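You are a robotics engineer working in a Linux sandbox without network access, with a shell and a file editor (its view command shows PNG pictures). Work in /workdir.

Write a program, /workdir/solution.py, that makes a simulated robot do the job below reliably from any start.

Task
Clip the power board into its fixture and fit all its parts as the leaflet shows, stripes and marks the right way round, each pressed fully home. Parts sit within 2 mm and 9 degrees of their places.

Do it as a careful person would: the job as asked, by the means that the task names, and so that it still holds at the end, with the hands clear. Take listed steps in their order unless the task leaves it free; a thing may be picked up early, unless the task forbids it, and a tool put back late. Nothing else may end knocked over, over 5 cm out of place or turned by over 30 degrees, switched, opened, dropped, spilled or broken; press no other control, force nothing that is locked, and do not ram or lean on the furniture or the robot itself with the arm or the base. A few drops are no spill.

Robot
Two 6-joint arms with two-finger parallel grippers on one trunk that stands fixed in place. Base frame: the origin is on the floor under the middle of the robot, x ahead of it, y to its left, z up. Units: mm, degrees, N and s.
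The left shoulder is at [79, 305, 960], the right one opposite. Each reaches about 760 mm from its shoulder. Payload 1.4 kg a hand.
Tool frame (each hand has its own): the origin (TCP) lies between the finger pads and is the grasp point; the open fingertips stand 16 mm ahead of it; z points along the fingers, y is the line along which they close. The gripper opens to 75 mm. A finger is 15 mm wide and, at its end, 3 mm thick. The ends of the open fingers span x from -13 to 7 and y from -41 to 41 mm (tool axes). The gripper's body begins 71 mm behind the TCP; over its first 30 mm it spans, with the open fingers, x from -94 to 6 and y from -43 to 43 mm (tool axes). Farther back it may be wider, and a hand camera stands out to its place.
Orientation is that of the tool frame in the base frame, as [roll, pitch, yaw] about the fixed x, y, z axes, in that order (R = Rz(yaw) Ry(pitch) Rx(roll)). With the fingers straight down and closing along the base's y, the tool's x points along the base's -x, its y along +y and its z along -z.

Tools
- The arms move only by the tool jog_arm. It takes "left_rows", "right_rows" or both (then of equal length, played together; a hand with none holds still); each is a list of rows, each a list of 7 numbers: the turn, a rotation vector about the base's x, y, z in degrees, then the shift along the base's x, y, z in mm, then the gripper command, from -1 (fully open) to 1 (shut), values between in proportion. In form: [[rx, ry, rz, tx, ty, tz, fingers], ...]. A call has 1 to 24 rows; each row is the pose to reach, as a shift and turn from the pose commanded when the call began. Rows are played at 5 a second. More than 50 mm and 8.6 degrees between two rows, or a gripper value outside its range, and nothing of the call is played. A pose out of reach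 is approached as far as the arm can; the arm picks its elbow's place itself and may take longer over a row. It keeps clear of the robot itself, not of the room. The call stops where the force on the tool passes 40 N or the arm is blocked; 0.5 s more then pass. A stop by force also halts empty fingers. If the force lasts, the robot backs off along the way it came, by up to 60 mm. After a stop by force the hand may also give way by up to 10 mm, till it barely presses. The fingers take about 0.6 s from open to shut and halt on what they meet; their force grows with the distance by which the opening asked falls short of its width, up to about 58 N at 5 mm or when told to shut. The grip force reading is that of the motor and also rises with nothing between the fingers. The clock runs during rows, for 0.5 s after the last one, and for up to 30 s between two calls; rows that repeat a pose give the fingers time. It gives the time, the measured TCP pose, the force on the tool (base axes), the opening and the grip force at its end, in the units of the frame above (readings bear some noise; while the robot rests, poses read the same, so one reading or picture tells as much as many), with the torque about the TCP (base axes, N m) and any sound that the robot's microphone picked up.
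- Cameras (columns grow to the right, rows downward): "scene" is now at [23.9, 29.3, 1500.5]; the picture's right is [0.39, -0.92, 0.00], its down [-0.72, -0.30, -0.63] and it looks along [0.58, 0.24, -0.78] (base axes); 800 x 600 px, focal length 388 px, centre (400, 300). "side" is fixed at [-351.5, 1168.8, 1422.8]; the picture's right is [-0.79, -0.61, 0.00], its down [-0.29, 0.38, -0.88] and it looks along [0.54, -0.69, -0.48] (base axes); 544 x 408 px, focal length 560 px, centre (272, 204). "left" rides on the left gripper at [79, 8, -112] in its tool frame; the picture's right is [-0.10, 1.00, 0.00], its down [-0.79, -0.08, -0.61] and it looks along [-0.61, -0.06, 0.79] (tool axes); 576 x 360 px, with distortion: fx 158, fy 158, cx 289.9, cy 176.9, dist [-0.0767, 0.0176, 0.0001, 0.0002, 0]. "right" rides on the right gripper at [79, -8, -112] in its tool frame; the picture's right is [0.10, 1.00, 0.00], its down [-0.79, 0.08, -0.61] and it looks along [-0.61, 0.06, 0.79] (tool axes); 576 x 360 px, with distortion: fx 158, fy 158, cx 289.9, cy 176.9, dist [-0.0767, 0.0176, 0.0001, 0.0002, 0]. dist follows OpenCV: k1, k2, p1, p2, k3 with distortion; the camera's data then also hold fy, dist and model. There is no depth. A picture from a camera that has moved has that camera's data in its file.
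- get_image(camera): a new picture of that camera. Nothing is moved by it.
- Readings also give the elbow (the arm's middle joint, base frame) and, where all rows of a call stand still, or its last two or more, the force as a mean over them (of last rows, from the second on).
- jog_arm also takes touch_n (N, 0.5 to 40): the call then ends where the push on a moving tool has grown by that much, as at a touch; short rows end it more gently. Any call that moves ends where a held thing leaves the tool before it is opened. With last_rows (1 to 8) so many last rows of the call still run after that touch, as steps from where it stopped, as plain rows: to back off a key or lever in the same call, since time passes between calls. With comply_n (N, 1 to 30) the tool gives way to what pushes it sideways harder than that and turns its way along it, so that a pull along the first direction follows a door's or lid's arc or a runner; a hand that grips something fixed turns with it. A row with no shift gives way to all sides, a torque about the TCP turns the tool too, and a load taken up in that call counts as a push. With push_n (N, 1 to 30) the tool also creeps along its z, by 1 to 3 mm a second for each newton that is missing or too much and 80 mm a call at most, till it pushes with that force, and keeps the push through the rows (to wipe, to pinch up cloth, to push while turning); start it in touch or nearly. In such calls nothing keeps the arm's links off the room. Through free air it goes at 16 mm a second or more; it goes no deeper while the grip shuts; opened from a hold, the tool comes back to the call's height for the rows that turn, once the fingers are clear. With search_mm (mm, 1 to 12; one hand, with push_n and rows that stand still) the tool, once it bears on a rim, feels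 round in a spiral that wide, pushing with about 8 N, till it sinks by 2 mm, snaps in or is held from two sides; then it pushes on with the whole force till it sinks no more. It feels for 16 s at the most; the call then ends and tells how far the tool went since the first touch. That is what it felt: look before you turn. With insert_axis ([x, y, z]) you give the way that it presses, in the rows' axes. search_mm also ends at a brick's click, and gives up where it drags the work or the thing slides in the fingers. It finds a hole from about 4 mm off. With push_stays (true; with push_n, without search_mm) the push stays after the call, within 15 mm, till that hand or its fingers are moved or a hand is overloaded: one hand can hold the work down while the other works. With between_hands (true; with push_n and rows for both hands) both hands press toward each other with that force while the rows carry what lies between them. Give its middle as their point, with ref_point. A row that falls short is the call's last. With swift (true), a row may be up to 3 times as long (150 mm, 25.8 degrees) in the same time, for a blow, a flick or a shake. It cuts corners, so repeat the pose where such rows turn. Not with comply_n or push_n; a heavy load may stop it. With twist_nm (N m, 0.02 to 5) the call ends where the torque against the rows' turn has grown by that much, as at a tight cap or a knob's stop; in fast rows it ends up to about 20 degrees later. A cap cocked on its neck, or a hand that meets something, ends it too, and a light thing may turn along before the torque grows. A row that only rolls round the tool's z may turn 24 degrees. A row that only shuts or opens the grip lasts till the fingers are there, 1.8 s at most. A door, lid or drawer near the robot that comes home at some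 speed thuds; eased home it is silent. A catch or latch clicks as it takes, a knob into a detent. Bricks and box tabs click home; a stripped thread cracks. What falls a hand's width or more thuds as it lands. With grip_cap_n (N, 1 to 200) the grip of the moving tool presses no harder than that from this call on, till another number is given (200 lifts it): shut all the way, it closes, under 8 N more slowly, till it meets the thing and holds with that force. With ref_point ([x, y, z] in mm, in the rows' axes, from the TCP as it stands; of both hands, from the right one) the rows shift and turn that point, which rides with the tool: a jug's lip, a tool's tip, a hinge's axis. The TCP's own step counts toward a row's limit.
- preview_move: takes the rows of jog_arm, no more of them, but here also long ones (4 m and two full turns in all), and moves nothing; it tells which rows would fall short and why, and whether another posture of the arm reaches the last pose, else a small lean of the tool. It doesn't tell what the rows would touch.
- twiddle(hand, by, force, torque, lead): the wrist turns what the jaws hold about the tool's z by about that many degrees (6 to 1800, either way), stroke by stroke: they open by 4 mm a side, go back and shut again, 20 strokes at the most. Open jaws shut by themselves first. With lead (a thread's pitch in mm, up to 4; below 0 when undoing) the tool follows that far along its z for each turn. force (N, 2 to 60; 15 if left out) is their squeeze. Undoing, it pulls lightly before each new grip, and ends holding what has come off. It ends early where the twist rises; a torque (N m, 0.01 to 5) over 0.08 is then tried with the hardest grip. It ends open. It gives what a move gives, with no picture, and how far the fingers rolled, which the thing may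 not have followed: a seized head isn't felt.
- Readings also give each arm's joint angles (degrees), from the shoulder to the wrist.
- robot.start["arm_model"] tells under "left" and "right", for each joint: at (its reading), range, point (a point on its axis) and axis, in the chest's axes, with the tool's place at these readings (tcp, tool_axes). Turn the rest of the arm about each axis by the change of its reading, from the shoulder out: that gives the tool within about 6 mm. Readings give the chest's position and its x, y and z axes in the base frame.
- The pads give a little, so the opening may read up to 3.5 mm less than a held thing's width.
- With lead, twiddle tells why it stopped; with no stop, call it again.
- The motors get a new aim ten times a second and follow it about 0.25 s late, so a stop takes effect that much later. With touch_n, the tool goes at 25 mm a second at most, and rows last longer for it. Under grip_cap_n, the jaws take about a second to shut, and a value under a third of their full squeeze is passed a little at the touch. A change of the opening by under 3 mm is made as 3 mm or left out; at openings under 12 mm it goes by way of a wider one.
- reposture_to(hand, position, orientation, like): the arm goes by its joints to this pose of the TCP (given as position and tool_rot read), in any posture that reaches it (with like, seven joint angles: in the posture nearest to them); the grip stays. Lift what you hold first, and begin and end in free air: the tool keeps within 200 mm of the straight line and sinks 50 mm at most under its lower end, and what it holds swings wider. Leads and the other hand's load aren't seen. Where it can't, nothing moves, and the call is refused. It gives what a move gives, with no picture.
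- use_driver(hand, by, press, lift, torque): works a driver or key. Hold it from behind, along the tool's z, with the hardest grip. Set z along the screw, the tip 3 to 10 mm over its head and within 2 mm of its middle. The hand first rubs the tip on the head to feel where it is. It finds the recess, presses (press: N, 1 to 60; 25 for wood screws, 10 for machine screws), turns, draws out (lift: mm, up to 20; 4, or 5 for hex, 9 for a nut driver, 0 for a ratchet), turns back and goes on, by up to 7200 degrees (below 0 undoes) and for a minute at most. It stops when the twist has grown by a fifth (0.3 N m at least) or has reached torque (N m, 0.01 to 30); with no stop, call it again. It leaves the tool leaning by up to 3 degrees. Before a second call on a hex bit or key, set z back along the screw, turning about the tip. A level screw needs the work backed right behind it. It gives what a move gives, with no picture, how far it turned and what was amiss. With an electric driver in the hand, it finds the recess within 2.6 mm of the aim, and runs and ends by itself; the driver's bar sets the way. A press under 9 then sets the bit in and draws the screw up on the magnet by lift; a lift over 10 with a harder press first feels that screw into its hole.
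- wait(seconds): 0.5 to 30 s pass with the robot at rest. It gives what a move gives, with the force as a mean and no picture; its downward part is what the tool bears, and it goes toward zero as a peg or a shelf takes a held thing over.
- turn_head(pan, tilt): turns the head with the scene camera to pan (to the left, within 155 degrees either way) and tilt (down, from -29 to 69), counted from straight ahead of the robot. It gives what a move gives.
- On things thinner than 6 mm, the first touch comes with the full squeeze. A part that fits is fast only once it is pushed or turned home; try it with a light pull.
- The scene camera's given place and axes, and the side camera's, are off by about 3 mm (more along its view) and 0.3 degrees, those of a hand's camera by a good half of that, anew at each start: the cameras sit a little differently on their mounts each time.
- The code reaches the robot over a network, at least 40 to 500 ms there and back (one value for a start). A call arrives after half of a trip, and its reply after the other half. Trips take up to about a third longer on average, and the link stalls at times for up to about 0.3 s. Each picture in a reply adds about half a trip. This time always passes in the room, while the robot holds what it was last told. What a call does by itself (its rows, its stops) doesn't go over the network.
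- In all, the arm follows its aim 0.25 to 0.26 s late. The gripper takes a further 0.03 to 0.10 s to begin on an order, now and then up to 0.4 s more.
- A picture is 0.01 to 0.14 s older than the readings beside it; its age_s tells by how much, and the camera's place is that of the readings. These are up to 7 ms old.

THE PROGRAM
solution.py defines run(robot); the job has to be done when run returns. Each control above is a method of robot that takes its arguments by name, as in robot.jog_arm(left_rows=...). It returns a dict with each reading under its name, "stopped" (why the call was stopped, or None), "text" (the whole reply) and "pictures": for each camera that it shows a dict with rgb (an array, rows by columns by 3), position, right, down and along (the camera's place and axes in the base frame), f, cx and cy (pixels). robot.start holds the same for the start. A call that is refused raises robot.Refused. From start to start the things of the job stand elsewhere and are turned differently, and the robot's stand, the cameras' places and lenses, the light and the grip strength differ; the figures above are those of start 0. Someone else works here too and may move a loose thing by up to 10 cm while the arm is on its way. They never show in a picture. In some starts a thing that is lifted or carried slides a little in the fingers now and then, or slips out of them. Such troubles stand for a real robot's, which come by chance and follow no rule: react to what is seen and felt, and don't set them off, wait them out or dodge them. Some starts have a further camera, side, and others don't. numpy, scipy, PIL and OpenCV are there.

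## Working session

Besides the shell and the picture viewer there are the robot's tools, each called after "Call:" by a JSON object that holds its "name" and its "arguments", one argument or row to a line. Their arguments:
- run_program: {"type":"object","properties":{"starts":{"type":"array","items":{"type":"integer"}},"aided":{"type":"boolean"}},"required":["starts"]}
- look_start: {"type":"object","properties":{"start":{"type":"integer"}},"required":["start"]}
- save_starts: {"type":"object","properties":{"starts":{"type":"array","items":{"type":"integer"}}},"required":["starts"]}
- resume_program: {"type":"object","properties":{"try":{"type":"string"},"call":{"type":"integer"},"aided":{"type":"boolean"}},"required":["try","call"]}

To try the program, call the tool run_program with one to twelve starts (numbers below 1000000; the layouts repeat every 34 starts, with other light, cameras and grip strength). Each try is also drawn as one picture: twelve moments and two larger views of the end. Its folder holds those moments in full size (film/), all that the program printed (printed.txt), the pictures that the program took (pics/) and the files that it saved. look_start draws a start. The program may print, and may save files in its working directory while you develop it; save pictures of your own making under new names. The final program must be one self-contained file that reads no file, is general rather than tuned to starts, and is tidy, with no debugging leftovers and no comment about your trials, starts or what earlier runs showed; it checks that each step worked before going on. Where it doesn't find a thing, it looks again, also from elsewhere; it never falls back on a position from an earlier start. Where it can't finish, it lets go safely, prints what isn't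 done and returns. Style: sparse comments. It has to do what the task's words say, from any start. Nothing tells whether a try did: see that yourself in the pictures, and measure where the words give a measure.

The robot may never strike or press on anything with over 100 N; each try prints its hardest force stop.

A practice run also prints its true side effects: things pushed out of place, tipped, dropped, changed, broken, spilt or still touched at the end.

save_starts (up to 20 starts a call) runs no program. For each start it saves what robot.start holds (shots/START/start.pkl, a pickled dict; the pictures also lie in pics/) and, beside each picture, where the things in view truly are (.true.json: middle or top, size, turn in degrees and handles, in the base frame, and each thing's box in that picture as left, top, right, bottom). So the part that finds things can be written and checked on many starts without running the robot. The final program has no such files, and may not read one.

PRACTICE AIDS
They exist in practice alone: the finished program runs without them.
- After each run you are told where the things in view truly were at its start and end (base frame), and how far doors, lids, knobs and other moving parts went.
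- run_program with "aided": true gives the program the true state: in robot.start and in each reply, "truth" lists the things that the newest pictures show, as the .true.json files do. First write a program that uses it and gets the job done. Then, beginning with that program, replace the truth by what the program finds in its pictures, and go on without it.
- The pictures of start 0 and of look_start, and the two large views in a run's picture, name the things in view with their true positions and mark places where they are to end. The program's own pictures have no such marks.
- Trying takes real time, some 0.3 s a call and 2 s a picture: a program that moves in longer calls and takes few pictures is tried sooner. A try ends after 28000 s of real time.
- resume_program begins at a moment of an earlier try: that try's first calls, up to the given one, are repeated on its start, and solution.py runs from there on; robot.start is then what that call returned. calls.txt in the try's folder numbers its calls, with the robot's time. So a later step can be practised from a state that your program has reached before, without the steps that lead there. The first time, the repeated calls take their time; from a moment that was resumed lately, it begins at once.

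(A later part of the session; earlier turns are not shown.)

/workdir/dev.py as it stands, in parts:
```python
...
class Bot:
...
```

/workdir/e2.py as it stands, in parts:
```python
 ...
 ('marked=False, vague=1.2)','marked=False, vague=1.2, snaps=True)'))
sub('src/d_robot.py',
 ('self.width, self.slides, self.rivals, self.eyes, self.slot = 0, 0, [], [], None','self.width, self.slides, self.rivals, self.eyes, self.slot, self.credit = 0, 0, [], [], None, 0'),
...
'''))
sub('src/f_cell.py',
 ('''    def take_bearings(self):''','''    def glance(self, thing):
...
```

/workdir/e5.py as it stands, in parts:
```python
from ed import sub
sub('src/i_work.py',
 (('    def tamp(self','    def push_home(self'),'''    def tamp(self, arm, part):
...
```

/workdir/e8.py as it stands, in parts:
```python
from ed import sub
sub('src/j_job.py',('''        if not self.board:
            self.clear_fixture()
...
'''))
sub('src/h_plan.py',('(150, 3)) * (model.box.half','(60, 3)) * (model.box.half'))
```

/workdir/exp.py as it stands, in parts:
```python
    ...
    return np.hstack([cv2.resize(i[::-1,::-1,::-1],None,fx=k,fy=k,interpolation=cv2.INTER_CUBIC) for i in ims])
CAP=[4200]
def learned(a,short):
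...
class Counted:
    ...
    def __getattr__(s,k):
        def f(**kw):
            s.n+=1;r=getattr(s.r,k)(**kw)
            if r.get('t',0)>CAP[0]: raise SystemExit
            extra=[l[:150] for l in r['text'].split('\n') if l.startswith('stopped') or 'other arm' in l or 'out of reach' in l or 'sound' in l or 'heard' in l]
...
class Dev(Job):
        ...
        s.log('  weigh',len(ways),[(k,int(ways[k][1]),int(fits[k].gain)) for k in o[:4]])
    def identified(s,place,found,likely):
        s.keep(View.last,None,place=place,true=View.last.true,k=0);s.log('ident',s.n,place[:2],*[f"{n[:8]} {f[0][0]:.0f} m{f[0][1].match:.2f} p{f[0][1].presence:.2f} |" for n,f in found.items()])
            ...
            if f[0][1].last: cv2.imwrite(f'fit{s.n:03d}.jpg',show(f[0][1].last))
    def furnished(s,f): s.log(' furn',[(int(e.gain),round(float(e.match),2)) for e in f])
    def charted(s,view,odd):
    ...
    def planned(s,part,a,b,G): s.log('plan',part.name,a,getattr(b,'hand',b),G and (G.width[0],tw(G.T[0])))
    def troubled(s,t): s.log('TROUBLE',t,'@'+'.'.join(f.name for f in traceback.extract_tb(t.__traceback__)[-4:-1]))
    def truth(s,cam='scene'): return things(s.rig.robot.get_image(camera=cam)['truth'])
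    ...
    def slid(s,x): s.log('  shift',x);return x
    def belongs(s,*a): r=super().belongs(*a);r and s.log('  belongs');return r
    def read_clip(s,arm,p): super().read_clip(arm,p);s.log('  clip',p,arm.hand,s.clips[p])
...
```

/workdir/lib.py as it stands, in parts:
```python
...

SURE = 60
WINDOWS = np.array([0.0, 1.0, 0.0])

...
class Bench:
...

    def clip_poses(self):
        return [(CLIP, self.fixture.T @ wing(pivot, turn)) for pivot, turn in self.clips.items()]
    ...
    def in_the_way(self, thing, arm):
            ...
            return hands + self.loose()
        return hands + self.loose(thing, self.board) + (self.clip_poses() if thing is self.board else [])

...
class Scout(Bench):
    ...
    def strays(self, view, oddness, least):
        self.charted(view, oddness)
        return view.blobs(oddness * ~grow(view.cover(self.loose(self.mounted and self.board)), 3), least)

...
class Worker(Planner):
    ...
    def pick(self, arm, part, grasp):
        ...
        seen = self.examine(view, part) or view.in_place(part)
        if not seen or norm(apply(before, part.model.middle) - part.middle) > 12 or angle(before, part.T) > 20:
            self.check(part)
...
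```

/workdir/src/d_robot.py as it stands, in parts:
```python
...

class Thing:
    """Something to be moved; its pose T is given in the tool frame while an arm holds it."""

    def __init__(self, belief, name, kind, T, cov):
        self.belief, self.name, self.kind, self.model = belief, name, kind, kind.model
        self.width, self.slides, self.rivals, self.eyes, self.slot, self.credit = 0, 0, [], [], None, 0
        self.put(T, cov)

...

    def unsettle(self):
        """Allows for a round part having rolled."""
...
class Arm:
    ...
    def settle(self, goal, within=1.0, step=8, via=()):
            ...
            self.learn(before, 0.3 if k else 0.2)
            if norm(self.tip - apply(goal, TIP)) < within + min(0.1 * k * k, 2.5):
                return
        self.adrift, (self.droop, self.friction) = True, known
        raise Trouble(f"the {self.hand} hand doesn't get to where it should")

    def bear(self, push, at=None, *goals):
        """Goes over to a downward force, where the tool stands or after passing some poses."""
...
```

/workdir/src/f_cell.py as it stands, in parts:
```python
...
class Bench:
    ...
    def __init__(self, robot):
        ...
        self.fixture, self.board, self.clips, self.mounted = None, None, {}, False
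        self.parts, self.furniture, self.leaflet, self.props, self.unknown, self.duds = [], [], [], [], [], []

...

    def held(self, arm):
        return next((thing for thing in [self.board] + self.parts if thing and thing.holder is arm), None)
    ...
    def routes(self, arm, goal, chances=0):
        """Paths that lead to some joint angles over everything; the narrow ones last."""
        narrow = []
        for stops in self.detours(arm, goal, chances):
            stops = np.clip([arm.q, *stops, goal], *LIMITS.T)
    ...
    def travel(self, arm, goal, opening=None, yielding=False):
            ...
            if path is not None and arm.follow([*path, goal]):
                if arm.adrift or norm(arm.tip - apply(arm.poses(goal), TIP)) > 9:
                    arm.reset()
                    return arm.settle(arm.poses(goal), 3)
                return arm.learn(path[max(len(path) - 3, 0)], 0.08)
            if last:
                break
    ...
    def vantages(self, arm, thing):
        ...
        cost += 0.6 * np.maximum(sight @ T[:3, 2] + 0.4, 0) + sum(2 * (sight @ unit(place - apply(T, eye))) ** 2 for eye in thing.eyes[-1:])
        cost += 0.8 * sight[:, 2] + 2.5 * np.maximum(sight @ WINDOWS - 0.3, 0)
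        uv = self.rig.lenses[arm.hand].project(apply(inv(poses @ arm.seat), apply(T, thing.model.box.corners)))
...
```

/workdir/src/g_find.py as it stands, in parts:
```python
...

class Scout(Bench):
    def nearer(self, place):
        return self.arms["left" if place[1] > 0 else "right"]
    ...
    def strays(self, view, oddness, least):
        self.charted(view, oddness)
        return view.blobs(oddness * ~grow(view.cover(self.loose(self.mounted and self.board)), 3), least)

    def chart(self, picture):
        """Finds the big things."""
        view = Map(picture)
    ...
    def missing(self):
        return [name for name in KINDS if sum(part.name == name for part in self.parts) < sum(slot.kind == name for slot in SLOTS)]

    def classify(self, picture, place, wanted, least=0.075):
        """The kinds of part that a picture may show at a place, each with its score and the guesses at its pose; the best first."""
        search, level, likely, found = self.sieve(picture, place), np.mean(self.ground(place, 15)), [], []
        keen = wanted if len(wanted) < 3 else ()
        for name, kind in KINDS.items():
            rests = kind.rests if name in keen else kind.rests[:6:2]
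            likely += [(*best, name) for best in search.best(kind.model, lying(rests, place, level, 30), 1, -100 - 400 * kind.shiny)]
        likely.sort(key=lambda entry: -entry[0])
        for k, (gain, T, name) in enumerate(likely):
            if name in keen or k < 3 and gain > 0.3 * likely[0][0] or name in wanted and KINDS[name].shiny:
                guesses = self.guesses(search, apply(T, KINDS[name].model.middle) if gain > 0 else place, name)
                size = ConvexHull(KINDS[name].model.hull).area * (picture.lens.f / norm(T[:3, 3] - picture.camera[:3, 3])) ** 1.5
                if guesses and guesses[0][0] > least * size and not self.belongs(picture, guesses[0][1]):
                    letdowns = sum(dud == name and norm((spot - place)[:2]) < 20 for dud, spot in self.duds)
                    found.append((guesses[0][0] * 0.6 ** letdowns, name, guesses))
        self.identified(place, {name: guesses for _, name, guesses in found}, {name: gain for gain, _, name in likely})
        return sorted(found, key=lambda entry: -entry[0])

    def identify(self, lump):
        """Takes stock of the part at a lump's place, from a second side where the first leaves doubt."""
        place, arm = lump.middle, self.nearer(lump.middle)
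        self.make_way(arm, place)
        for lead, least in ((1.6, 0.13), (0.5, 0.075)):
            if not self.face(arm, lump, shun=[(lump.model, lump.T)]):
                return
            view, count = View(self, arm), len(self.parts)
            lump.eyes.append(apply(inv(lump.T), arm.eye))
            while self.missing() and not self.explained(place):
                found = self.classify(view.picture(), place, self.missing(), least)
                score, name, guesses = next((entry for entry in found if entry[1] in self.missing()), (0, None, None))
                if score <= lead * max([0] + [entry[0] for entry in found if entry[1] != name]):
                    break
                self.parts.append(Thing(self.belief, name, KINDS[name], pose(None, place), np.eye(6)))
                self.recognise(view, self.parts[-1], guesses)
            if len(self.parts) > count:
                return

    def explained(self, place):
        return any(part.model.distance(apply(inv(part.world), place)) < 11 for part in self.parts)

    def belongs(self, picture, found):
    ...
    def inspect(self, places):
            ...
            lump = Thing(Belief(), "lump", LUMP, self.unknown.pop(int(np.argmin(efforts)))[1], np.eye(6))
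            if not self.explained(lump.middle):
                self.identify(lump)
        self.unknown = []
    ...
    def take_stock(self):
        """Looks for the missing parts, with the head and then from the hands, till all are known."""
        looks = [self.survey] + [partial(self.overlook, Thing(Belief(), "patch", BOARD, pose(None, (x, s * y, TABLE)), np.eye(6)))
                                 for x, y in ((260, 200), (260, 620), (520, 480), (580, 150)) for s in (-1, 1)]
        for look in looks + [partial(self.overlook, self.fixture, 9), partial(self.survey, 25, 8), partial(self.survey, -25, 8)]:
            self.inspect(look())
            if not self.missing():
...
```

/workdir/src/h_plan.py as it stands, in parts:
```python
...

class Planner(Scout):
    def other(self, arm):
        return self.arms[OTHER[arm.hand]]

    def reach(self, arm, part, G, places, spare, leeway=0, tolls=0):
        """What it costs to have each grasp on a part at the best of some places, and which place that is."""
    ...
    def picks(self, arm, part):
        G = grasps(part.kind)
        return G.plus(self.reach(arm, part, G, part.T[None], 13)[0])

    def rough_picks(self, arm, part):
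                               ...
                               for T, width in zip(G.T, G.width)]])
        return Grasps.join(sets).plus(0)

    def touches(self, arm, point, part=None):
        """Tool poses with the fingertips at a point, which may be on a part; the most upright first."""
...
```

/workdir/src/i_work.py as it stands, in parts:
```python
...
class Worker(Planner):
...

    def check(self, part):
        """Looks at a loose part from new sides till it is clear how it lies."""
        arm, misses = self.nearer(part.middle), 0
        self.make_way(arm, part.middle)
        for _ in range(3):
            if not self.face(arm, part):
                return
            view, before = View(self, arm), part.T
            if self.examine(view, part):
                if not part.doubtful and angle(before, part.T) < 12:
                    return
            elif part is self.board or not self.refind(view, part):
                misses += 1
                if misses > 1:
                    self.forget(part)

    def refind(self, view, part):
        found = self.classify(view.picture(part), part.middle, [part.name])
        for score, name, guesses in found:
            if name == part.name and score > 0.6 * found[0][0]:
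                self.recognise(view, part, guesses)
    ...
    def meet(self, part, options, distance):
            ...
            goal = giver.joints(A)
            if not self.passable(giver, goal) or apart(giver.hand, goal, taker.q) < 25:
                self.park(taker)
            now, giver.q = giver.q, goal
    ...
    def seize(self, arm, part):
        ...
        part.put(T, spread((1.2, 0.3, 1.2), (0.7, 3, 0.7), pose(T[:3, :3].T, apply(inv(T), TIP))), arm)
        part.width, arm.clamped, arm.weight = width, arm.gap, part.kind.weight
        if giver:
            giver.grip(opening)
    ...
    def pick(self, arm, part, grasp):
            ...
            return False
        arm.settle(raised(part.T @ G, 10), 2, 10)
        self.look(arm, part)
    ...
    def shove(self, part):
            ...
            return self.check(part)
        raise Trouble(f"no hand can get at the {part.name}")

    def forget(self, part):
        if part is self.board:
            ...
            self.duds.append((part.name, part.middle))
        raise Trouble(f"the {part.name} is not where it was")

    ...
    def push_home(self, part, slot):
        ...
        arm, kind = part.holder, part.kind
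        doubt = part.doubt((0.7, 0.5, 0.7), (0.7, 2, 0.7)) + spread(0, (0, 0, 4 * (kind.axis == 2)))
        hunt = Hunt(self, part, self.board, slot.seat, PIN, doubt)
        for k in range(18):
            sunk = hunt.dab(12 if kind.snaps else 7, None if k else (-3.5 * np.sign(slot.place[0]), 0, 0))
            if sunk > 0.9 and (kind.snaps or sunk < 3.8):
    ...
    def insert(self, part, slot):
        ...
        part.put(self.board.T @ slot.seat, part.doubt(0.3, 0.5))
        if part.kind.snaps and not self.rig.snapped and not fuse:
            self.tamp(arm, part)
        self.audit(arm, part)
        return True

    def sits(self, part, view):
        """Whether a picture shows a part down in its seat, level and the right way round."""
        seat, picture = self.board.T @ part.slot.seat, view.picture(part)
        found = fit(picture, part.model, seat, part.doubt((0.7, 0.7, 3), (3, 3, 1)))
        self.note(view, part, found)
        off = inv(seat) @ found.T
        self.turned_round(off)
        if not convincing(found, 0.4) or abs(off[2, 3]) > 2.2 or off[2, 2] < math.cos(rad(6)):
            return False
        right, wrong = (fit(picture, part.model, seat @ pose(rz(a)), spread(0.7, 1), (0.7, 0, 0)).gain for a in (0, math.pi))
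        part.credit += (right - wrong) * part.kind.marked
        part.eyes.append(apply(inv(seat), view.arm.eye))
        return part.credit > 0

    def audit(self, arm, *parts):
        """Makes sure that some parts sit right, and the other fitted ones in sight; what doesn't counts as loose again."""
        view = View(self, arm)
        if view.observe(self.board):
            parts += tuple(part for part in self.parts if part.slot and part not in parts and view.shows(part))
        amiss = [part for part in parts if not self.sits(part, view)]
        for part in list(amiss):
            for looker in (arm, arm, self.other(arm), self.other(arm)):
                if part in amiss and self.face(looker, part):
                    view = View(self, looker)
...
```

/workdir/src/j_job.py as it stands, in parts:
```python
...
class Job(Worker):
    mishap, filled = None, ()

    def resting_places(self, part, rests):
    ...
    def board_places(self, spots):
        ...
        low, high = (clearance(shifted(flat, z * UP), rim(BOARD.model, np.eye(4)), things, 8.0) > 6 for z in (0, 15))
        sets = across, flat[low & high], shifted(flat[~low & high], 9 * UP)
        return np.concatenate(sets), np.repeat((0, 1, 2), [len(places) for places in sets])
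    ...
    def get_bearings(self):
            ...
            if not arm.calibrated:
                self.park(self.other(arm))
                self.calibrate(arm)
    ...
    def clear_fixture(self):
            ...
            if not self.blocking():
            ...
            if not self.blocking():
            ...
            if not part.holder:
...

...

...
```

```bash
cd /workdir && grep -n "^def board_model" -A32 src/b_models.py | tail -14; cat > t94.py <<'E'
from exp import *
G=grasps(BOARD)
for w in (16,44):
    g=G[G.width==w];b=bulk('left',w)
    low=(g.T[:,2,:3]@b[:,:3].T-b[:,3]).min(1)+g.T[:,2,3]
    lean=deg(np.arcsin(g.T[:,2,0]))
    print(w,len(g))
    for a in range(-60,61,10):
        m=(lean>=a-5)&(lean<a+5)
        if m.any(): print(a,m.sum(),[f"{z}:{(m&(low>z)).sum()} c{g.cost[m&(low>z)].min(initial=9):.2f}" for z in (-1.2,0,.3,1)], low[m].min().round(1))
E
python t94.py; grep -h "plan board" runs/046*/log.txt | cut -c1-120; grep -h "seize" runs/046*/log.txt | awk '$6==16||$6==44' | head -0
```

```text
260-                   Solid("frame", (s * 95, s * 100.5), 65.5, (-12, -1.8)), Solid("frame", 95, (s * 60, s * 65.5), (-12, -1.8)),
261-                   Solid("frame", (s * 86, s * 95), (-60, -52), (-12, -1.8)), post("metal", s * 92, -58, 1.6, (-2, 1.5)),
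262-                   Solid("rail", 130, (s * 82, s * 90), (0, 4))]
263-        solids += [Solid("floor", (s * 130, s * 146), near(y, 10), (-12, -9)) for y in (-60, 60)]
264-    return Model(solids, marks)
265-
266-
267-def clip_model():
268-    return Model([Solid("amber", (-7.5, 15.3), 4.9, (0.3, 3.4)), Solid("amber", (-6.5, 14.4), 2.1, (3.4, 15.5)),
269-                  post("metal", 0, 0, 2, (15, 16))])
270-
271-
272-# Sections of a finger: z, the x of its slanted edge, its inner and its outer face.
273-FINGER = (16, -5, 0, 2.9), (-8, -26.5, 0.7, 6.8), (-46, -70, 3.2, 22.3), (-52, -94, 3.2, 27), (-66, -94, 3.2, 27)
16 4688
-60 223 ['-1.2:0 c9.00', '0:0 c9.00', '0.3:0 c9.00', '1:0 c9.00'] -34.6
-50 196 ['-1.2:154 c0.42', '0:83 c0.66', '0.3:64 c0.70', '1:19 c1.04'] -6.7
-40 227 ['-1.2:196 c0.45', '0:109 c0.62', '0.3:75 c0.69', '1:21 c1.05'] -3.9
-30 296 ['-1.2:279 c0.41', '0:185 c0.55', '0.3:156 c0.60', '1:82 c0.81'] -3.8
-20 429 ['-1.2:429 c0.34', '0:286 c0.40', '0.3:243 c0.45', '1:154 c0.55'] -1.2
-10 475 ['-1.2:475 c0.25', '0:313 c0.32', '0.3:282 c0.36', '1:204 c0.41'] -1.2
0 683 ['-1.2:576 c0.21', '0:422 c0.26', '0.3:389 c0.29', '1:307 c0.31'] -219.5
10 486 ['-1.2:486 c0.20', '0:360 c0.28', '0.3:320 c0.29', '1:260 c0.35'] -1.2
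20 417 ['-1.2:417 c0.17', '0:302 c0.24', '0.3:269 c0.25', '1:188 c0.36'] -1.2
30 376 ['-1.2:376 c0.11', '0:250 c0.15', '0.3:233 c0.19', '1:173 c0.30'] -1.1
40 168 ['-1.2:35 c0.16', '0:20 c0.23', '0.3:15 c0.36', '1:9 c0.36'] -15.6
44 3988
-60 191 ['-1.2:0 c9.00', '0:0 c9.00', '0.3:0 c9.00', '1:0 c9.00'] -34.8
-50 175 ['-1.2:141 c0.46', '0:57 c0.73', '0.3:47 c0.79', '1:14 c1.06'] -6.0
-40 239 ['-1.2:203 c0.47', '0:99 c0.69', '0.3:76 c0.74', '1:26 c1.00'] -4.0
-30 273 ['-1.2:258 c0.43', '0:131 c0.58', '0.3:110 c0.63', '1:50 c0.85'] -3.9
-20 312 ['-1.2:312 c0.37', '0:179 c0.48', '0.3:145 c0.52', '1:83 c0.63'] -1.2
-10 392 ['-1.2:392 c0.30', '0:258 c0.40', '0.3:222 c0.40', '1:139 c0.50'] -1.2
0 555 ['-1.2:482 c0.28', '0:343 c0.32', '0.3:308 c0.35', '1:229 c0.41'] -217.8
10 384 ['-1.2:384 c0.29', '0:259 c0.35', '0.3:241 c0.37', '1:167 c0.42'] -1.2
20 339 ['-1.2:339 c0.30', '0:223 c0.38', '0.3:187 c0.41', '1:136 c0.48'] -1.2
30 280 ['-1.2:278 c0.30', '0:168 c0.37', '0.3:141 c0.41', '1:89 c0.52'] -1.6
40 216 ['-1.2:18 c0.39', '0:7 c0.76', '0.3:6 c0.76', '1:2 c0.76'] -17.5
50 3 ['-1.2:0 c9.00', '0:0 c9.00', '0.3:0 c9.00', '1:0 c9.00'] -17.6
132 plan board 1.09 left (np.int64(44), array([ -16. ,   -7.8,   19. ,  127.2, -127.2,    0.2]))
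345 plan board 0.5 left (np.int64(16), array([-27.9,  -7. ,  12.6,   0. , 179.3,   0. ]))
656 plan board 0.5 left (np.int64(16), array([-27.9,  -7. ,  12.6,   0. , 179.3,   0. ]))
1000 plan board 0.5 left (np.int64(16), array([-27.9,  -7. ,  12.6,   0. , 179.3,   0. ]))
275 plan board 1.11 left (np.int64(16), array([-36.2,  -7. ,  14.6,   0. , 135. ,   0. ]))
287 plan board 1.13 left (np.int64(16), array([-36.2,  -7. ,  14.6,   0. , 135. ,   0. ]))
295 plan board 1.1 left (np.int64(16), array([-36.2,  -7. ,  14.6,   0. , 135. ,   0. ]))
304 plan board 1.12 left (np.int64(16), array([-36.2,  -7. ,  14.6,   0. , 135. ,   0. ]))
323 plan board 1.09 left (np.int64(16), array([-36.2,  -7. ,  14.6,   0. , 135. ,   0. ]))
332 plan board 1.08 left (np.int64(16), array([-36.2,  -7. ,  14.6,   0. , 135. ,   0. ]))
342 plan board 1.08 left (np.int64(16), array([-36.2,  -7. ,  14.6,   0. , 135. ,   0. ]))
351 plan board 1.09 left (np.int64(16), array([-36.2,  -7. ,  14.6,   0. , 135. ,   0. ]))
388 plan board 1.07 left (np.int64(16), array([-36.2,  -7. ,  14.6,   0. , 135. ,   0. ]))
396 plan board 1.06 left (np.int64(16), array([-36.2,  -7. ,  14.6,   0. , 135. ,   0. ]))
404 plan board 1.06 left (np.int64(16), array([-36.2,  -7. ,  14.6,   0. , 135. ,   0. ]))
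413 plan board 1.07 left (np.int64(16), array([-36.2,  -7. ,  14.6,   0. , 135. ,   0. ]))
429 plan board 1.06 left (np.int64(16), array([-36.2,  -7. ,  14.6,   0. , 135. ,   0. ]))
438 plan board 1.05 left (np.int64(16), array([-36.2,  -7. ,  14.6,   0. , 135. ,   0. ]))
446 plan board 1.05 left (np.int64(16), array([-36.2,  -7. ,  14.6,   0. , 135. ,   0. ]))
455 plan board 1.05 left (np.int64(16), array([-36.2,  -7. ,  14.6,   0. , 135. ,   0. ]))
494 plan board 1.05 left (np.int64(16), array([-36.2,  -7. ,  14.6,   0. , 135. ,   0. ]))
502 plan board 1.06 left (np.int64(16), array([-36.2,  -7. ,  14.6,   0. , 135. ,   0. ]))
510 plan board 1.05 left (np.int64(16), array([-36.2,  -7. ,  14.6,   0. , 135. ,   0. ]))
518 plan board 1.07 left (np.int64(16), array([-36.2,  -7. ,  14.6,   0. , 135. ,   0. ]))
535 plan board 1.06 left (np.int64(16), array([-36.2,  -7. ,  14.6,   0. , 135. ,   0. ]))
544 plan board 1.05 left (np.int64(16), array([-36.2,  -7. ,  14.6,   0. , 135. ,   0. ]))
552 plan board 1.05 left (np.int64(16), array([-36.2,  -7. ,  14.6,   0. , 135. ,   0. ]))
560 plan board 1.04 left (np.int64(16), array([-36.2,  -7. ,  14.6,   0. , 135. ,   0. ]))
599 plan board 1.04 left (np.int64(16), array([-36.2,  -7. ,  14.6,   0. , 135. ,   0. ]))
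607 plan board 1.04 left (np.int64(16), array([-36.2,  -7. ,  14.6,   0. , 135. ,   0. ]))
615 plan board 1.05 left (np.int64(16), array([-36.2,  -7. ,  14.6,   0. , 135. ,   0. ]))
626 plan board 1.06 left (np.int64(16), array([-36.2,  -7. ,  14.6,   0. , 135. ,   0. ]))
642 plan board 1.05 left (np.int64(16), array([-36.2,  -7. ,  14.6,   0. , 135. ,   0. ]))
650 plan board 1.03 left (np.int64(16), array([-36.2,  -7. ,  14.6,   0. , 135. ,   0. ]))
659 plan board 1.05 left (np.int64(16), array([-36.2,  -7. ,  14.6,   0. , 135. ,   0. ]))
667 plan board 1.04 left (np.int64(16), array([-36.2,  -7. ,  14.6,   0. , 135. ,   0. ]))
736 plan board 1.05 left (np.int64(16), array([-36.2,  -7. ,  14.6,   0. , 135. ,   0. ]))
748 plan board 1.05 left (np.int64(16), array([-36.2,  -7. ,  14.6,   0. , 135. ,   0. ]))
756 plan board 1.03 left (np.int64(16), array([-36.2,  -7. ,  14.6,   0. , 135. ,   0. ]))
764 plan board 1.04 left (np.int64(16), array([-36.2,  -7. ,  14.6,   0. , 135. ,   0. ]))
257 plan board 0.67 left (np.int64(16), array([-19.1,  -7. ,  16.3,   0. , 179. ,   0. ]))
331 plan board 0.78 left (np.int64(16), array([-21.7,  -7. ,  11.6,   0. , 133.3,   0. ]))
345 plan board 0.78 left (np.int64(16), array([-21.7,  -7. ,  11.6,   0. , 133.3,   0. ]))
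394 plan board 0.75 left (np.int64(16), array([-21.7,  -7. ,  11.6,   0. , 133.3,   0. ]))
426 plan board 0.74 left (np.int64(16), array([-21.7,  -7. ,  11.6,   0. , 133.3,   0. ]))
476 plan board 0.73 left (np.int64(16), array([-21.7,  -7. ,  11.6,   0. , 133.3,   0. ]))
508 plan board 0.72 left (np.int64(16), array([-21.7,  -7. ,  11.6,   0. , 133.3,   0. ]))
554 plan board 0.74 left (np.int64(16), array([-21.7,  -7. ,  11.6,   0. , 133.3,   0. ]))
563 plan board 0.74 left (np.int64(16), array([-21.7,  -7. ,  11.6,   0. , 133.3,   0. ]))
596 plan board 0.72 left (np.int64(16), array([-21.7,  -7. ,  11.6,   0. , 133.3,   0. ]))
642 plan board 0.72 left (np.int64(16), array([-21.7,  -7. ,  11.6,   0. , 133.3,   0. ]))
674 plan board 0.71 left (np.int64(16), array([-21.7,  -7. ,  11.6,   0. , 133.3,   0. ]))
720 plan board 0.72 left (np.int64(16), array([-21.7,  -7. ,  11.6,   0. , 133.3,   0. ]))
502 plan board 0.89 left (np.int64(44), array([ -16. ,  -12.8,   15.3, -107.4,  107.4,   33.7]))
225 plan board 0.99 left (np.int64(44), array([ -16. ,  -12.2,   16.3, -110.5,  110.5,   29.4]))
324 plan board 1.42 left (np.int64(16), array([-13.5,  -7. ,  16.9,   0. , 150.8,   0. ]))
157 plan board 0.6 left (np.int64(44), array([ -16. ,  -11.9,   12.7, -108.4,  108.4,   32.3]))
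234 plan board 0.59 left (np.int64(44), array([ -16. ,  -11.9,   12.7, -108.4,  108.4,   32.3]))
267 plan board 0.59 left (np.int64(44), array([ -16. ,  -11.9,   12.7, -108.4,  108.4,   32.3]))
459 plan board 0.62 left (np.int64(44), array([ -16. ,  -11.5,   12.6, -106.1,  106.1,   35.3]))
544 plan board 0.66 left (np.int64(44), array([ -16. ,  -11.5,   12.6, -106.1,  106.1,   35.3]))
575 plan board 0.67 left (np.int64(44), array([ -16. ,  -11.5,   12.6, -106.1,  106.1,   35.3]))
643 plan board 0.69 left (np.int64(44), array([ -16. ,  -11.5,   12.6, -106.1,  106.1,   35.3]))
674 plan board 0.7 left (np.int64(44), array([ -16. ,  -14.8,   12.3, -105.6,  105.6,   36. ]))
```

```bash
cd /workdir && cp -r src src_bak13 && cat > e1.py <<'E'
from ed import sub
sub('src/e_grasps.py',
("""        if kind.axis is not None:
            found.T = pose(about""","""        if kind is BOARD:
            found = found.plus(0.1 * tight(height(found.T, bulk("left", width)) + TABLE, 0))
        if kind.axis is not None:
            found.T = pose(about"""))
sub('src/d_robot.py',
("""        self.width, self.slides, self.rivals, self.eyes, self.slot, self.credit = 0, 0, [], [], None, 0
""","""        self.merit, self.rivals, self.eyes = 0, [], []
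        self.width, self.slides, self.tried, self.dazzling = 0, 0, [], False
        self.slot, self.credit, self.proof = None, 0, UNPROVEN
"""),
("""class Thing:
""","""UNPROVEN, FELT, SEEN, SETTLED = range(4)


class Thing:
"""),
("""    def unsettle(self):""","""    def lies_at(self, T, shift, turn):
        return norm(apply(T, self.model.middle) - self.middle) < shift and angle(T @ self.kind.alike, self.world).min() < turn

    def unsettle(self):"""),
("""            if norm(self.tip - apply(goal, TIP)) < within + min(0.1 * k * k, 2.5):
                return
""","""            short = norm(self.tip - apply(goal, TIP))
            if short < within + min(0.1 * k * k, 2.5):
                return
            if short * k > 30:
                break
"""))
sub('src/f_cell.py',
("""        narrow = []
        for stops in self.detours""","""        narrow, end = [], arm.poses(goal)[None]
        if self.room(arm, end) < min(self.room(arm, end, True), 2 if self.held(self.other(arm)) else 15):
            return
        for stops in self.detours"""),
("""                if arm.adrift or norm(arm.tip - apply(arm.poses(goal), TIP)) > 9:
                    arm.reset()
                    return arm.settle(arm.poses(goal), 3)
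                return arm.learn(path[max(len(path) - 3, 0)], 0.08)
""","""                return arm.arrive(path, goal)
"""),
("""    def held(self, arm):""","""    def other(self, arm):
        return self.arms[OTHER[arm.hand]]

    def held(self, arm):"""),
("cost += 0.8 * sight[:, 2] + 2.5","cost += (4 if size > 2 else 0.8) * sight[:, 2] + 2.5"))
import re
for f in ('f_cell','h_plan'):
    s=open(f'src/{f}.py').read()
    if f=='h_plan': s=s.replace("""    def other(self, arm):
        return self.arms[OTHER[arm.hand]]

""","")
    s=s.replace("self.arms[OTHER[arm.hand]]","self.other(arm)").replace("""    def other(self, arm):
        return self.other(arm)""","""    def other(self, arm):
        return self.arms[OTHER[arm.hand]]""")
    open(f'src/{f}.py','w').write(s)
sub('src/d_robot.py',
("""    def bear(self, push""","""    def arrive(self, path, goal):
        \"\"\"Makes sure that a path has led to its goal; goes back some way if something holds the hand up.\"\"\"
        if not self.adrift and norm(self.tip - apply(self.poses(goal), TIP)) < 9:
            return self.learn(path[max(len(path) - 3, 0)], 0.08)
        try:
            self.reset()
            self.settle(self.poses(goal), 3)
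        except Trouble:
            self.follow(list(path[np.argmin(norm(path - self.q, axis=1))::-1][:8]))
            raise

    def bear(self, push"""))
sub('src/h_plan.py',
("""        return G.plus(self.reach(arm, part, G, part.T[None], 13)[0])
""","""        return G.plus(self.reach(arm, part, G, part.T[None], 13)[0] + letdown(part, G))
"""),
("""        return Grasps.join(sets).plus(0)

    def touches""","""        G = Grasps.join(sets)
        return G.plus(letdown(part, G))

    def touches"""),
("""class Planner(Scout):""","""def letdown(part, G):
    \"\"\"The cost of grasps that are like those that have failed on a part.\"\"\"
    return sum(0.5 * (angle(G.T, T) < 25) for T in part.tried[1:][-3:])


class Planner(Scout):"""))
sub('src/i_work.py',
(("    def check(self, part):","    def refind"),'''    def check(self, part):
        """Looks at a loose part from new sides till it is clear how it lies; tells whether it came to that."""
        arm, misses = self.nearer(part.middle), 0
        self.make_way(arm, part.middle)
        for _ in range(3):
            if not self.face(arm, part):
                break
            view, before = View(self, arm), part.T
            if self.examine(view, part):
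                if not part.doubtful and angle(before, part.T) < 12:
                    return True
            elif part is self.board or not self.refind(view, part):
                misses += 1
                if misses > 1:
                    self.forget(part)
        return False

'''),
("""        for score, name, guesses in found:
            if name == part.name""","""        for score, _, name, guesses in found:
            if name == part.name"""),
("""            if not self.passable(giver, goal) or apart(giver.hand, goal, taker.q) < 25:
""","""            if not self.passable(giver, goal) or self.room(giver, A[None]) < 20:
"""),
("""        part.width, arm.clamped, arm.weight = width, arm.gap, part.kind.weight
""","""        part.width, part.merit, part.tried = width, 1, []
        arm.clamped, arm.weight = arm.gap, part.kind.weight
"""),
(("""        self.make_way(arm, part.middle)
        self.travel(arm, raised(part.T @ G, 30)""","""        arm.settle(raised(part.T @ G, 10)"""),"""        part.tried.append(G)
        self.make_way(arm, part.middle)
        self.travel(arm, raised(part.T @ G, 30), min(grasp.width[0] + 15 + 80 * twist, 75))
        view, before = View(self, arm), part.T
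        seen, part.dazzling = self.examine(view, part) or view.in_place(part) or part.dazzling, False
        if not seen or not part.lies_at(before, 12, 20) or angle(before, part.T) > 20:
            part.dazzling = self.check(part) and not seen and part.lies_at(before, 4, 6)
            return False
"""),
("""        raise Trouble(f"no hand can get at the {part.name}")

    def forget(self, part):""","""        self.forget(part, "can't be got at")

    def forget(self, part, why="is not where it was"):"""),
("""        raise Trouble(f"the {part.name} is not where it was")""","""        raise Trouble(f"the {part.name} {why}")"""),
("spread(0, (0, 0, 4 * (kind.axis == 2)))","spread(0, (0, 0, 6 * (kind.axis == 2)))"),
("        for k in range(18):\n            sunk","        for k in range(15):\n            sunk"),
(("""        if part.kind.snaps and not self.rig.snapped and not fuse:""","    def audit("),'''        if part.kind.snaps and not self.rig.snapped and not fuse:
            self.tamp(arm, part)
        part.proof = FELT if self.rig.snapped or not part.kind.snaps else UNPROVEN
        self.audit(arm, part)
        return True

    def sits(self, part, view):
        """Whether a picture shows a part down in its seat, level and the right way round; the more is known of it, the less is asked."""
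        seat, picture, middle = self.board.T @ part.slot.seat, view.picture(part), part.model.middle
        found = fit(picture, part.model, seat, part.doubt((0.7, 0.7, 3), (3, 3, 1)))
        self.note(view, part, found)
        off, eye, axis = inv(seat) @ found.T, apply(inv(seat), view.arm.eye), 0 if part.kind.axis == 0 else 2
        self.turned_round(off)
        way = apply(off, middle) - middle
        shift = norm(np.cross(way, unit(eye - middle))) if part.proof >= FELT else abs(way[2])
        most, tilt = (3, 15) if part.proof >= SEEN else (2.2, 7)
        if not (convincing(found, 0.4) or found.match > 0.7) or shift > most or off[axis, axis] < math.cos(rad(tilt)):
            return False
        right, wrong = (fit(picture, part.model, seat @ pose(rz(a)), spread(0.7, 1), (0.7, 0, 0)).gain for a in (0, math.pi))
        part.credit += (right - wrong) * part.kind.marked
        part.eyes.append(eye)
        part.proof = max(part.proof, SEEN)
        return part.credit > 0

    def watched(self):
        return [part for part in self.parts if part.slot and part.proof < SETTLED]

'''),
("for part in self.parts if part.slot and part not in parts and view.shows(part))","for part in self.watched() if part not in parts and view.shows(part))"))
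sub('src/j_job.py',
("    mishap, filled = None, ()\n","    mishap, filled, obstructed = None, (), False\n"),
("        sets = across, flat[low","        sets = across[:0] if self.obstructed else across, flat[low"),
("self.overlook(self.fixture) if self.in_fixture","self.overlook(self.fixture, 9 if self.mishap else 13) if self.in_fixture"),
("""        if not self.board or self.mishap and not self.board.holder:
""","""        if not self.board or self.mishap and not self.board.holder and not self.in_fixture(self.board.middle):
"""),
("""        if not np.isfinite(self.fitting(arm, board, fixture.T @ SEAT, board.grasp)[0][0]):
            self.set_aside(board, fixture.T @ SEAT)
""","""        if self.obstructed or not np.isfinite(self.fitting(arm, board, fixture.T @ SEAT, board.grasp)[0][0]):
            try:
                self.set_aside(board, fixture.T @ SEAT)
            finally:
                self.obstructed = False
"""),
("""        hunt = Hunt(self, board, fixture, SEAT, 3, spread(0.7, 0.3))
""","""        hunt, self.obstructed = Hunt(self, board, fixture, SEAT, 3, spread(0.7, 0.3)), True
"""),
("""            self.check(part)
            self.fetch(part, self.board.T @ slot.entry)
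""","""            if self.check(part) and part.lies_at(self.board.T @ slot.seat, 2.5, 10):
                return self.reinstate(part, slot)
            self.fetch(part, self.board.T @ slot.entry)
"""),
("""    def vacant(self, slots):""","""    def reinstate(self, part, slot):
        \"\"\"Counts a part as fitted that a closer look shows in its seat after all.\"\"\"
        part.put(self.board.T @ slot.seat, part.doubt(0.3, 0.5))
        part.slot, part.rivals, proof, part.proof = slot, [], part.proof, SETTLED
        if proof < SEEN:
            self.tamp(self.nearer(part.middle), part)

    def vacant(self, slots):"""),
("for part in self.parts if part.slot and not part.eyes])","for part in self.watched() if not part.eyes])"),
("key=lambda part: norm(part.middle - self.fixture.middle)):","key=lambda part: (-min(part.merit, TRUSTED), norm(part.middle - self.fixture.middle))):"))
sub('src/g_find.py',
("""class Scout(Bench):
""","""TRUSTED = 0.2


class Scout(Bench):
"""),
("""        self.charted(view, oddness)
        return view.blobs(""","""        self.charted(view, oddness)
        self.lookout = view.source.camera[:3, 3]
        if not self.mounted:
            oddness[(np.abs(apply(inv(self.fixture.T), Map.POINTS)[..., :2]) < (93, 58)).all(2)] *= 1.8
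        return view.blobs("""),
("if sum(part.name == name for part in self.parts) < sum","if sum(part.name == name and part.merit > TRUSTED for part in self.parts) < sum"),
(("    def classify(","    def belongs("),'''    def classify(self, picture, place, wanted, least=0.075):
        """The kinds of part that a picture may show at a place, the best first: score, merit (that for its size), name and guesses."""
        search, level, likely, found = self.sieve(picture, place), np.mean(self.ground(place, 15)), [], []
        keen = wanted if len(wanted) < 3 else ()
        for name, kind in KINDS.items():
            rests = kind.rests if name in keen else kind.rests[:6:2]
            likely += [(*best, name) for best in search.best(kind.model, lying(rests, place, level, 30), 1, -100 - 400 * kind.shiny)]
        likely.sort(key=lambda entry: -entry[0])
        for k, (gain, T, name) in enumerate(likely):
            model = KINDS[name].model
            if name in keen or k < 3 and gain > 0.3 * likely[0][0] or name in wanted and KINDS[name].shiny:
                guesses = self.guesses(search, apply(T, model.middle) if gain > 0 else place, name)
                guesses = [guess for guess in guesses if norm((apply(guess[1].T, model.middle) - place)[:2]) < 50]
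                size = ConvexHull(model.hull).area * (picture.lens.f / norm(T[:3, 3] - picture.camera[:3, 3])) ** 1.5
                if guesses and guesses[0][0] > least * size and not self.belongs(picture, guesses[0][1]):
                    score = guesses[0][0] * 0.6 ** sum(dud == name and norm((spot - place)[:2]) < 20 for dud, spot in self.duds)
                    found.append((score, score / size, name, guesses))
        self.identified(place, found)
        return sorted(found, key=lambda entry: -entry[0])

    def identify(self, lump):
        """Takes stock of the part at a lump's place, from a second side where the first leaves doubt."""
        place, arm, new = lump.middle, self.nearer(lump.middle), []
        self.make_way(arm, place)
        for lead, least in ((1.6, 0.13), (0.5, 0.075)):
            if not self.face(arm, lump, shun=[(lump.model, lump.T)]):
                return
            view, earlier, new = View(self, arm), new, []
            lump.eyes.append(apply(inv(lump.T), arm.eye))
            self.parts = [part for part in self.parts if part not in earlier or part.merit > TRUSTED]
            while self.missing() and not self.explained(place) and all(part.merit > TRUSTED for part in new):
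                found = self.classify(view.picture(), place, self.missing(), least)
                score, merit, name, guesses = next((entry for entry in found if entry[2] in self.missing()), (0, 0, None, None))
                if score <= lead * max([0] + [entry[0] for entry in found if entry[2] != name]):
                    break
                new.append(part := Thing(self.belief, name, KINDS[name], pose(None, place), np.eye(6)))
                self.parts.append(part)
                self.recognise(view, part, guesses)
                part.merit = merit + sum(old.merit for old in earlier if old.name == name and part.lies_at(old.T, 8, 181))
            if new and all(part.merit > TRUSTED for part in new):
                return
        if len(self.missing()) < 3:
            self.barren.append(place)

    def explained(self, place):
        """Whether a known part lies at a place, or stood in the way when that was seen."""
        line = place + np.outer(range(0, 31, 6), unit(self.lookout - place))
        return any((part.model.distance(apply(inv(part.world), line)) < (11, 4, 2, 2, 2, 2)).any() for part in self.parts)

'''),
("""            if not self.explained(lump.middle):
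""","""            if not self.explained(lump.middle) and all(norm(lump.middle - place) > 12 for place in self.barren):
"""),
(("        looks = [self.survey] + [partial","            self.inspect(look())"),"""        patches = [partial(self.overlook, Thing(Belief(), "patch", BOARD, pose(None, (x, s * y, TABLE)), np.eye(6)))
                   for x, y in ((260, 200), (260, 620), (520, 480), (580, 150)) for s in (-1, 1)]
        self.barren = []
        for look in (self.survey, *patches[:2], partial(self.overlook, self.fixture, 7), partial(self.survey, 0, 8), *patches[2:],
                     partial(self.survey, 25, 7), partial(self.survey, -25, 7)):
"""))
sub('src/f_cell.py',("self.parts, self.furniture, self.leaflet, self.props, self.unknown, self.duds = [], [], [], [], [], []",
"self.parts, self.furniture, self.leaflet, self.props = [], [], [], []\n        self.unknown, self.duds, self.barren = [], [], []"))
sub('exp.py',
(("    def identified(","    def furnished"),'''    def identified(s,place,found):
        s.keep(View.last,None,place=place,true=View.last.true,k=0);s.log('ident',s.n,place[:2],*[f"{n[:8]} {sc:.0f} M{m:.2f} m{f[0][1].match:.2f} p{f[0][1].presence:.2f} |" for sc,m,n,f in found])
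        for sc,m,n,f in sorted(found,key=lambda e:e[0]):
            if f[0][1].last: cv2.imwrite(f'fit{s.n:03d}.jpg',show(f[0][1].last))
'''),
("if r.get('t',0)>CAP[0]: raise SystemExit","if r.get('t',0)>CAP[0] or time.time()-T0>WALL[0]: raise SystemExit"),
("CAP=[4200]","CAP=[4200];WALL=[6000];T0=time.time()"),
("for f in traceback.extract_tb(t.__traceback__)[-4:-1]))","for f in traceback.extract_tb(t.__traceback__)[-4:-1]),*[deg(a.q).round().astype(int) for a in s.arms.values() if 'hand' in str(t) or 'arm' in str(t)])"))
E
python e1.py && python build.py && grep -n "^def angle" -A5 src/a_geometry.py; cat sm.py; ls t*.py | tr '\n' ' '; grep -l "mocked" t*.py
```

```text
100:def angle(A, B):
101-    return deg(np.arccos(np.clip(((A[..., :3, :3] * B[..., :3, :3]).sum((-1, -2)) - 1) / 2, -1, 1)))
102-
103-
104-def heading(T):
105-    return math.atan2(T[1, 0], T[0, 0])
import sys,glob,re
for run in sorted(glob.glob(f'runs/{sys.argv[1]}*')):
    print('#',run[5:],end='')
    txt=open(run+'/log.txt').read()
    for l in txt.split('\n'):
        if m:=re.match(r'(\d+) == (\w+) ?(.*?) call (\d+)',l): print(f' {m[2]}@{m[1]}',end='');last=l
        elif m:=re.match(r'\d+ TROUBLE (?:the )?(.*)',l): print(f' <{m[1]}>',end='')
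        elif 'FAILED' in l: print(' FAILED',end='')
        elif '!!' in l: print(' !'+('arm' if 'other arm' in l else 'body' if 'body' in l else 'joint' if 'joint' in l else l.split('!!')[1][3:60]),end='')
    print(' |',last.split('call')[1]);
    for m in re.finditer(r'(File "[^\n]*\n[^\n]*\n(?:[ ~^]*\n)?\w*(Error|Refused)[^\n]*)',txt): print(m[1])
t1.py t10.py t11.py t12.py t13.py t14.py t15.py t16.py t17.py t18.py t19.py t2.py t20.py t21.py t22.py t23.py t24.py t25.py t26.py t27.py t28.py t3.py t30.py t31.py t32.py t33.py t34.py t4.py t40.py t41.py t42.py t43.py t44.py t45.py t46.py t47.py t48.py t49.py t5.py t50.py t51.py t52.py t53.py t54.py t6.py t60.py t61.py t62.py t63.py t64.py t7.py t70.py t71.py t72.py t73.py t74.py t75.py t76.py t77.py t78.py t79.py t8.py t80.py t81.py t82.py t83.py t84.py t85.py t86.py t87.py t88.py t89.py t9.py t90.py t91.py t92.py t93.py t94.py tab.py tl.py tn.py tune.py t75.py
```

```bash
cd /workdir && cat > e2.py <<'E'
from ed import sub
sub('src/i_work.py',("if not seen or not part.lies_at(before, 12, 20) or angle(before, part.T) > 20:","if not seen or norm(apply(before, part.model.middle) - part.middle) > 12 or angle(before, part.T) > 20:"))
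sub('src/d_robot.py',("self.merit, self.rivals, self.eyes = 0, [], []","self.merit, self.spotted, self.rivals, self.eyes = 0, None, [], []"))
sub('src/f_cell.py',("SURE = 60\n","SURE, TRUSTED = 60, 0.2\n"),
("    def clip_poses(self):","""    def tentative(self):
        return [part for part in self.parts if part.merit <= TRUSTED]

    def clip_poses(self):"""),
("return hands + self.loose(thing, self.board) + (self.clip","return hands + self.loose(thing, self.board, *self.tentative()) + (self.clip"))
sub('src/g_find.py',("TRUSTED = 0.2\n\n\n",""),
("self.loose(self.mounted and self.board))","self.loose(self.mounted and self.board, *self.tentative()))"),
(("    def identify(","    def belongs("),'''    def identify(self, lump):
        """Takes stock of the part at a lump's place, from a second side where the first leaves doubt."""
        place, arm, done = lump.middle, self.nearer(lump.middle), False
        self.make_way(arm, place)
        for lead, least in ((1.6, 0.13), (0.5, 0.075)):
            if done or not self.face(arm, lump, shun=[(lump.model, lump.T)]):
                break
            view = View(self, arm)
            lump.eyes.append(apply(inv(lump.T), arm.eye))
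            while self.missing() and not self.explained(place):
                found = self.classify(view.picture(), place, self.missing(), least)
                score, merit, name, guesses = next((entry for entry in found if entry[2] in self.missing()), (0, 0, None, None))
                if score <= lead * max([0] + [entry[0] for entry in found if entry[2] != name]) or not self.enter(view, merit, name, guesses):
                    break
                done = True
        if not done and len(self.missing()) < 3:
            self.barren.append(place)

    def enter(self, view, merit, name, guesses):
        """Notes a part in place of the tentative ones there; tells whether the looks from different sides make it certain."""
        part = Thing(self.belief, name, KINDS[name], guesses[0][1].T, np.eye(6))
        earlier = [old for old in self.tentative() if norm(old.middle - part.middle) < 15]
        self.parts = [old for old in self.parts if old not in earlier] + [part]
        self.recognise(view, part, guesses)
        part.spotted = view.arm.eye
        part.merit = merit + sum(old.merit for old in earlier if old.name == name and norm(old.spotted - part.spotted) > 50)
        return part.merit > TRUSTED

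    def explained(self, place):
        """Whether a known part lies at a place, or stood in the way when that was seen."""
        line = place + np.outer(range(0, 31, 6), unit(self.lookout - place))
        return any(part.merit > TRUSTED and (part.model.distance(apply(inv(part.world), line)) < (11, 4, 2, 2, 2, 2)).any() for part in self.parts)

'''))
E
python e2.py && python build.py && cat t75.py | head -30; python - <<'E'
import ast,builtins,sys
src=open('/workdir/lib.py').read();t=ast.parse(src)
names=set(dir(builtins))
for n in ast.walk(t):
    if isinstance(n,ast.Name) and isinstance(n.ctx,ast.Store): names.add(n.id)
    elif isinstance(n,(ast.FunctionDef,ast.ClassDef)): names.add(n.name)
    elif isinstance(n,ast.arg): names.add(n.arg)
    elif isinstance(n,ast.alias): names.add((n.asname or n.name).split('.')[0])
print({n.id for n in ast.walk(t) if isinstance(n,ast.Name) and n.id not in names})
E
grep -n "def shifted" -A4 src/a_geometry.py; cat > solution.py <<'E'
import sys; sys.path.insert(0,'/workdir')
from exp import *
CAP[0]=3700;WALL[0]=5400
def run(robot): go(robot)
E
cp solution.py devsol.py
```

```text
from mock import *
def t(f,*a):
    try: f(*a);print('ok',f.__name__)
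    except Trouble as e: print('trouble',f.__name__,e)
for n in ('041_start13/state76',): b=mocked(n);t(b.lay_board)
set()
53:def shifted(T, d):
54-    return pose(T[..., :3, :3], T[..., :3, 3] + d)
55-
56-
57-def turned(T, R, centre):
```

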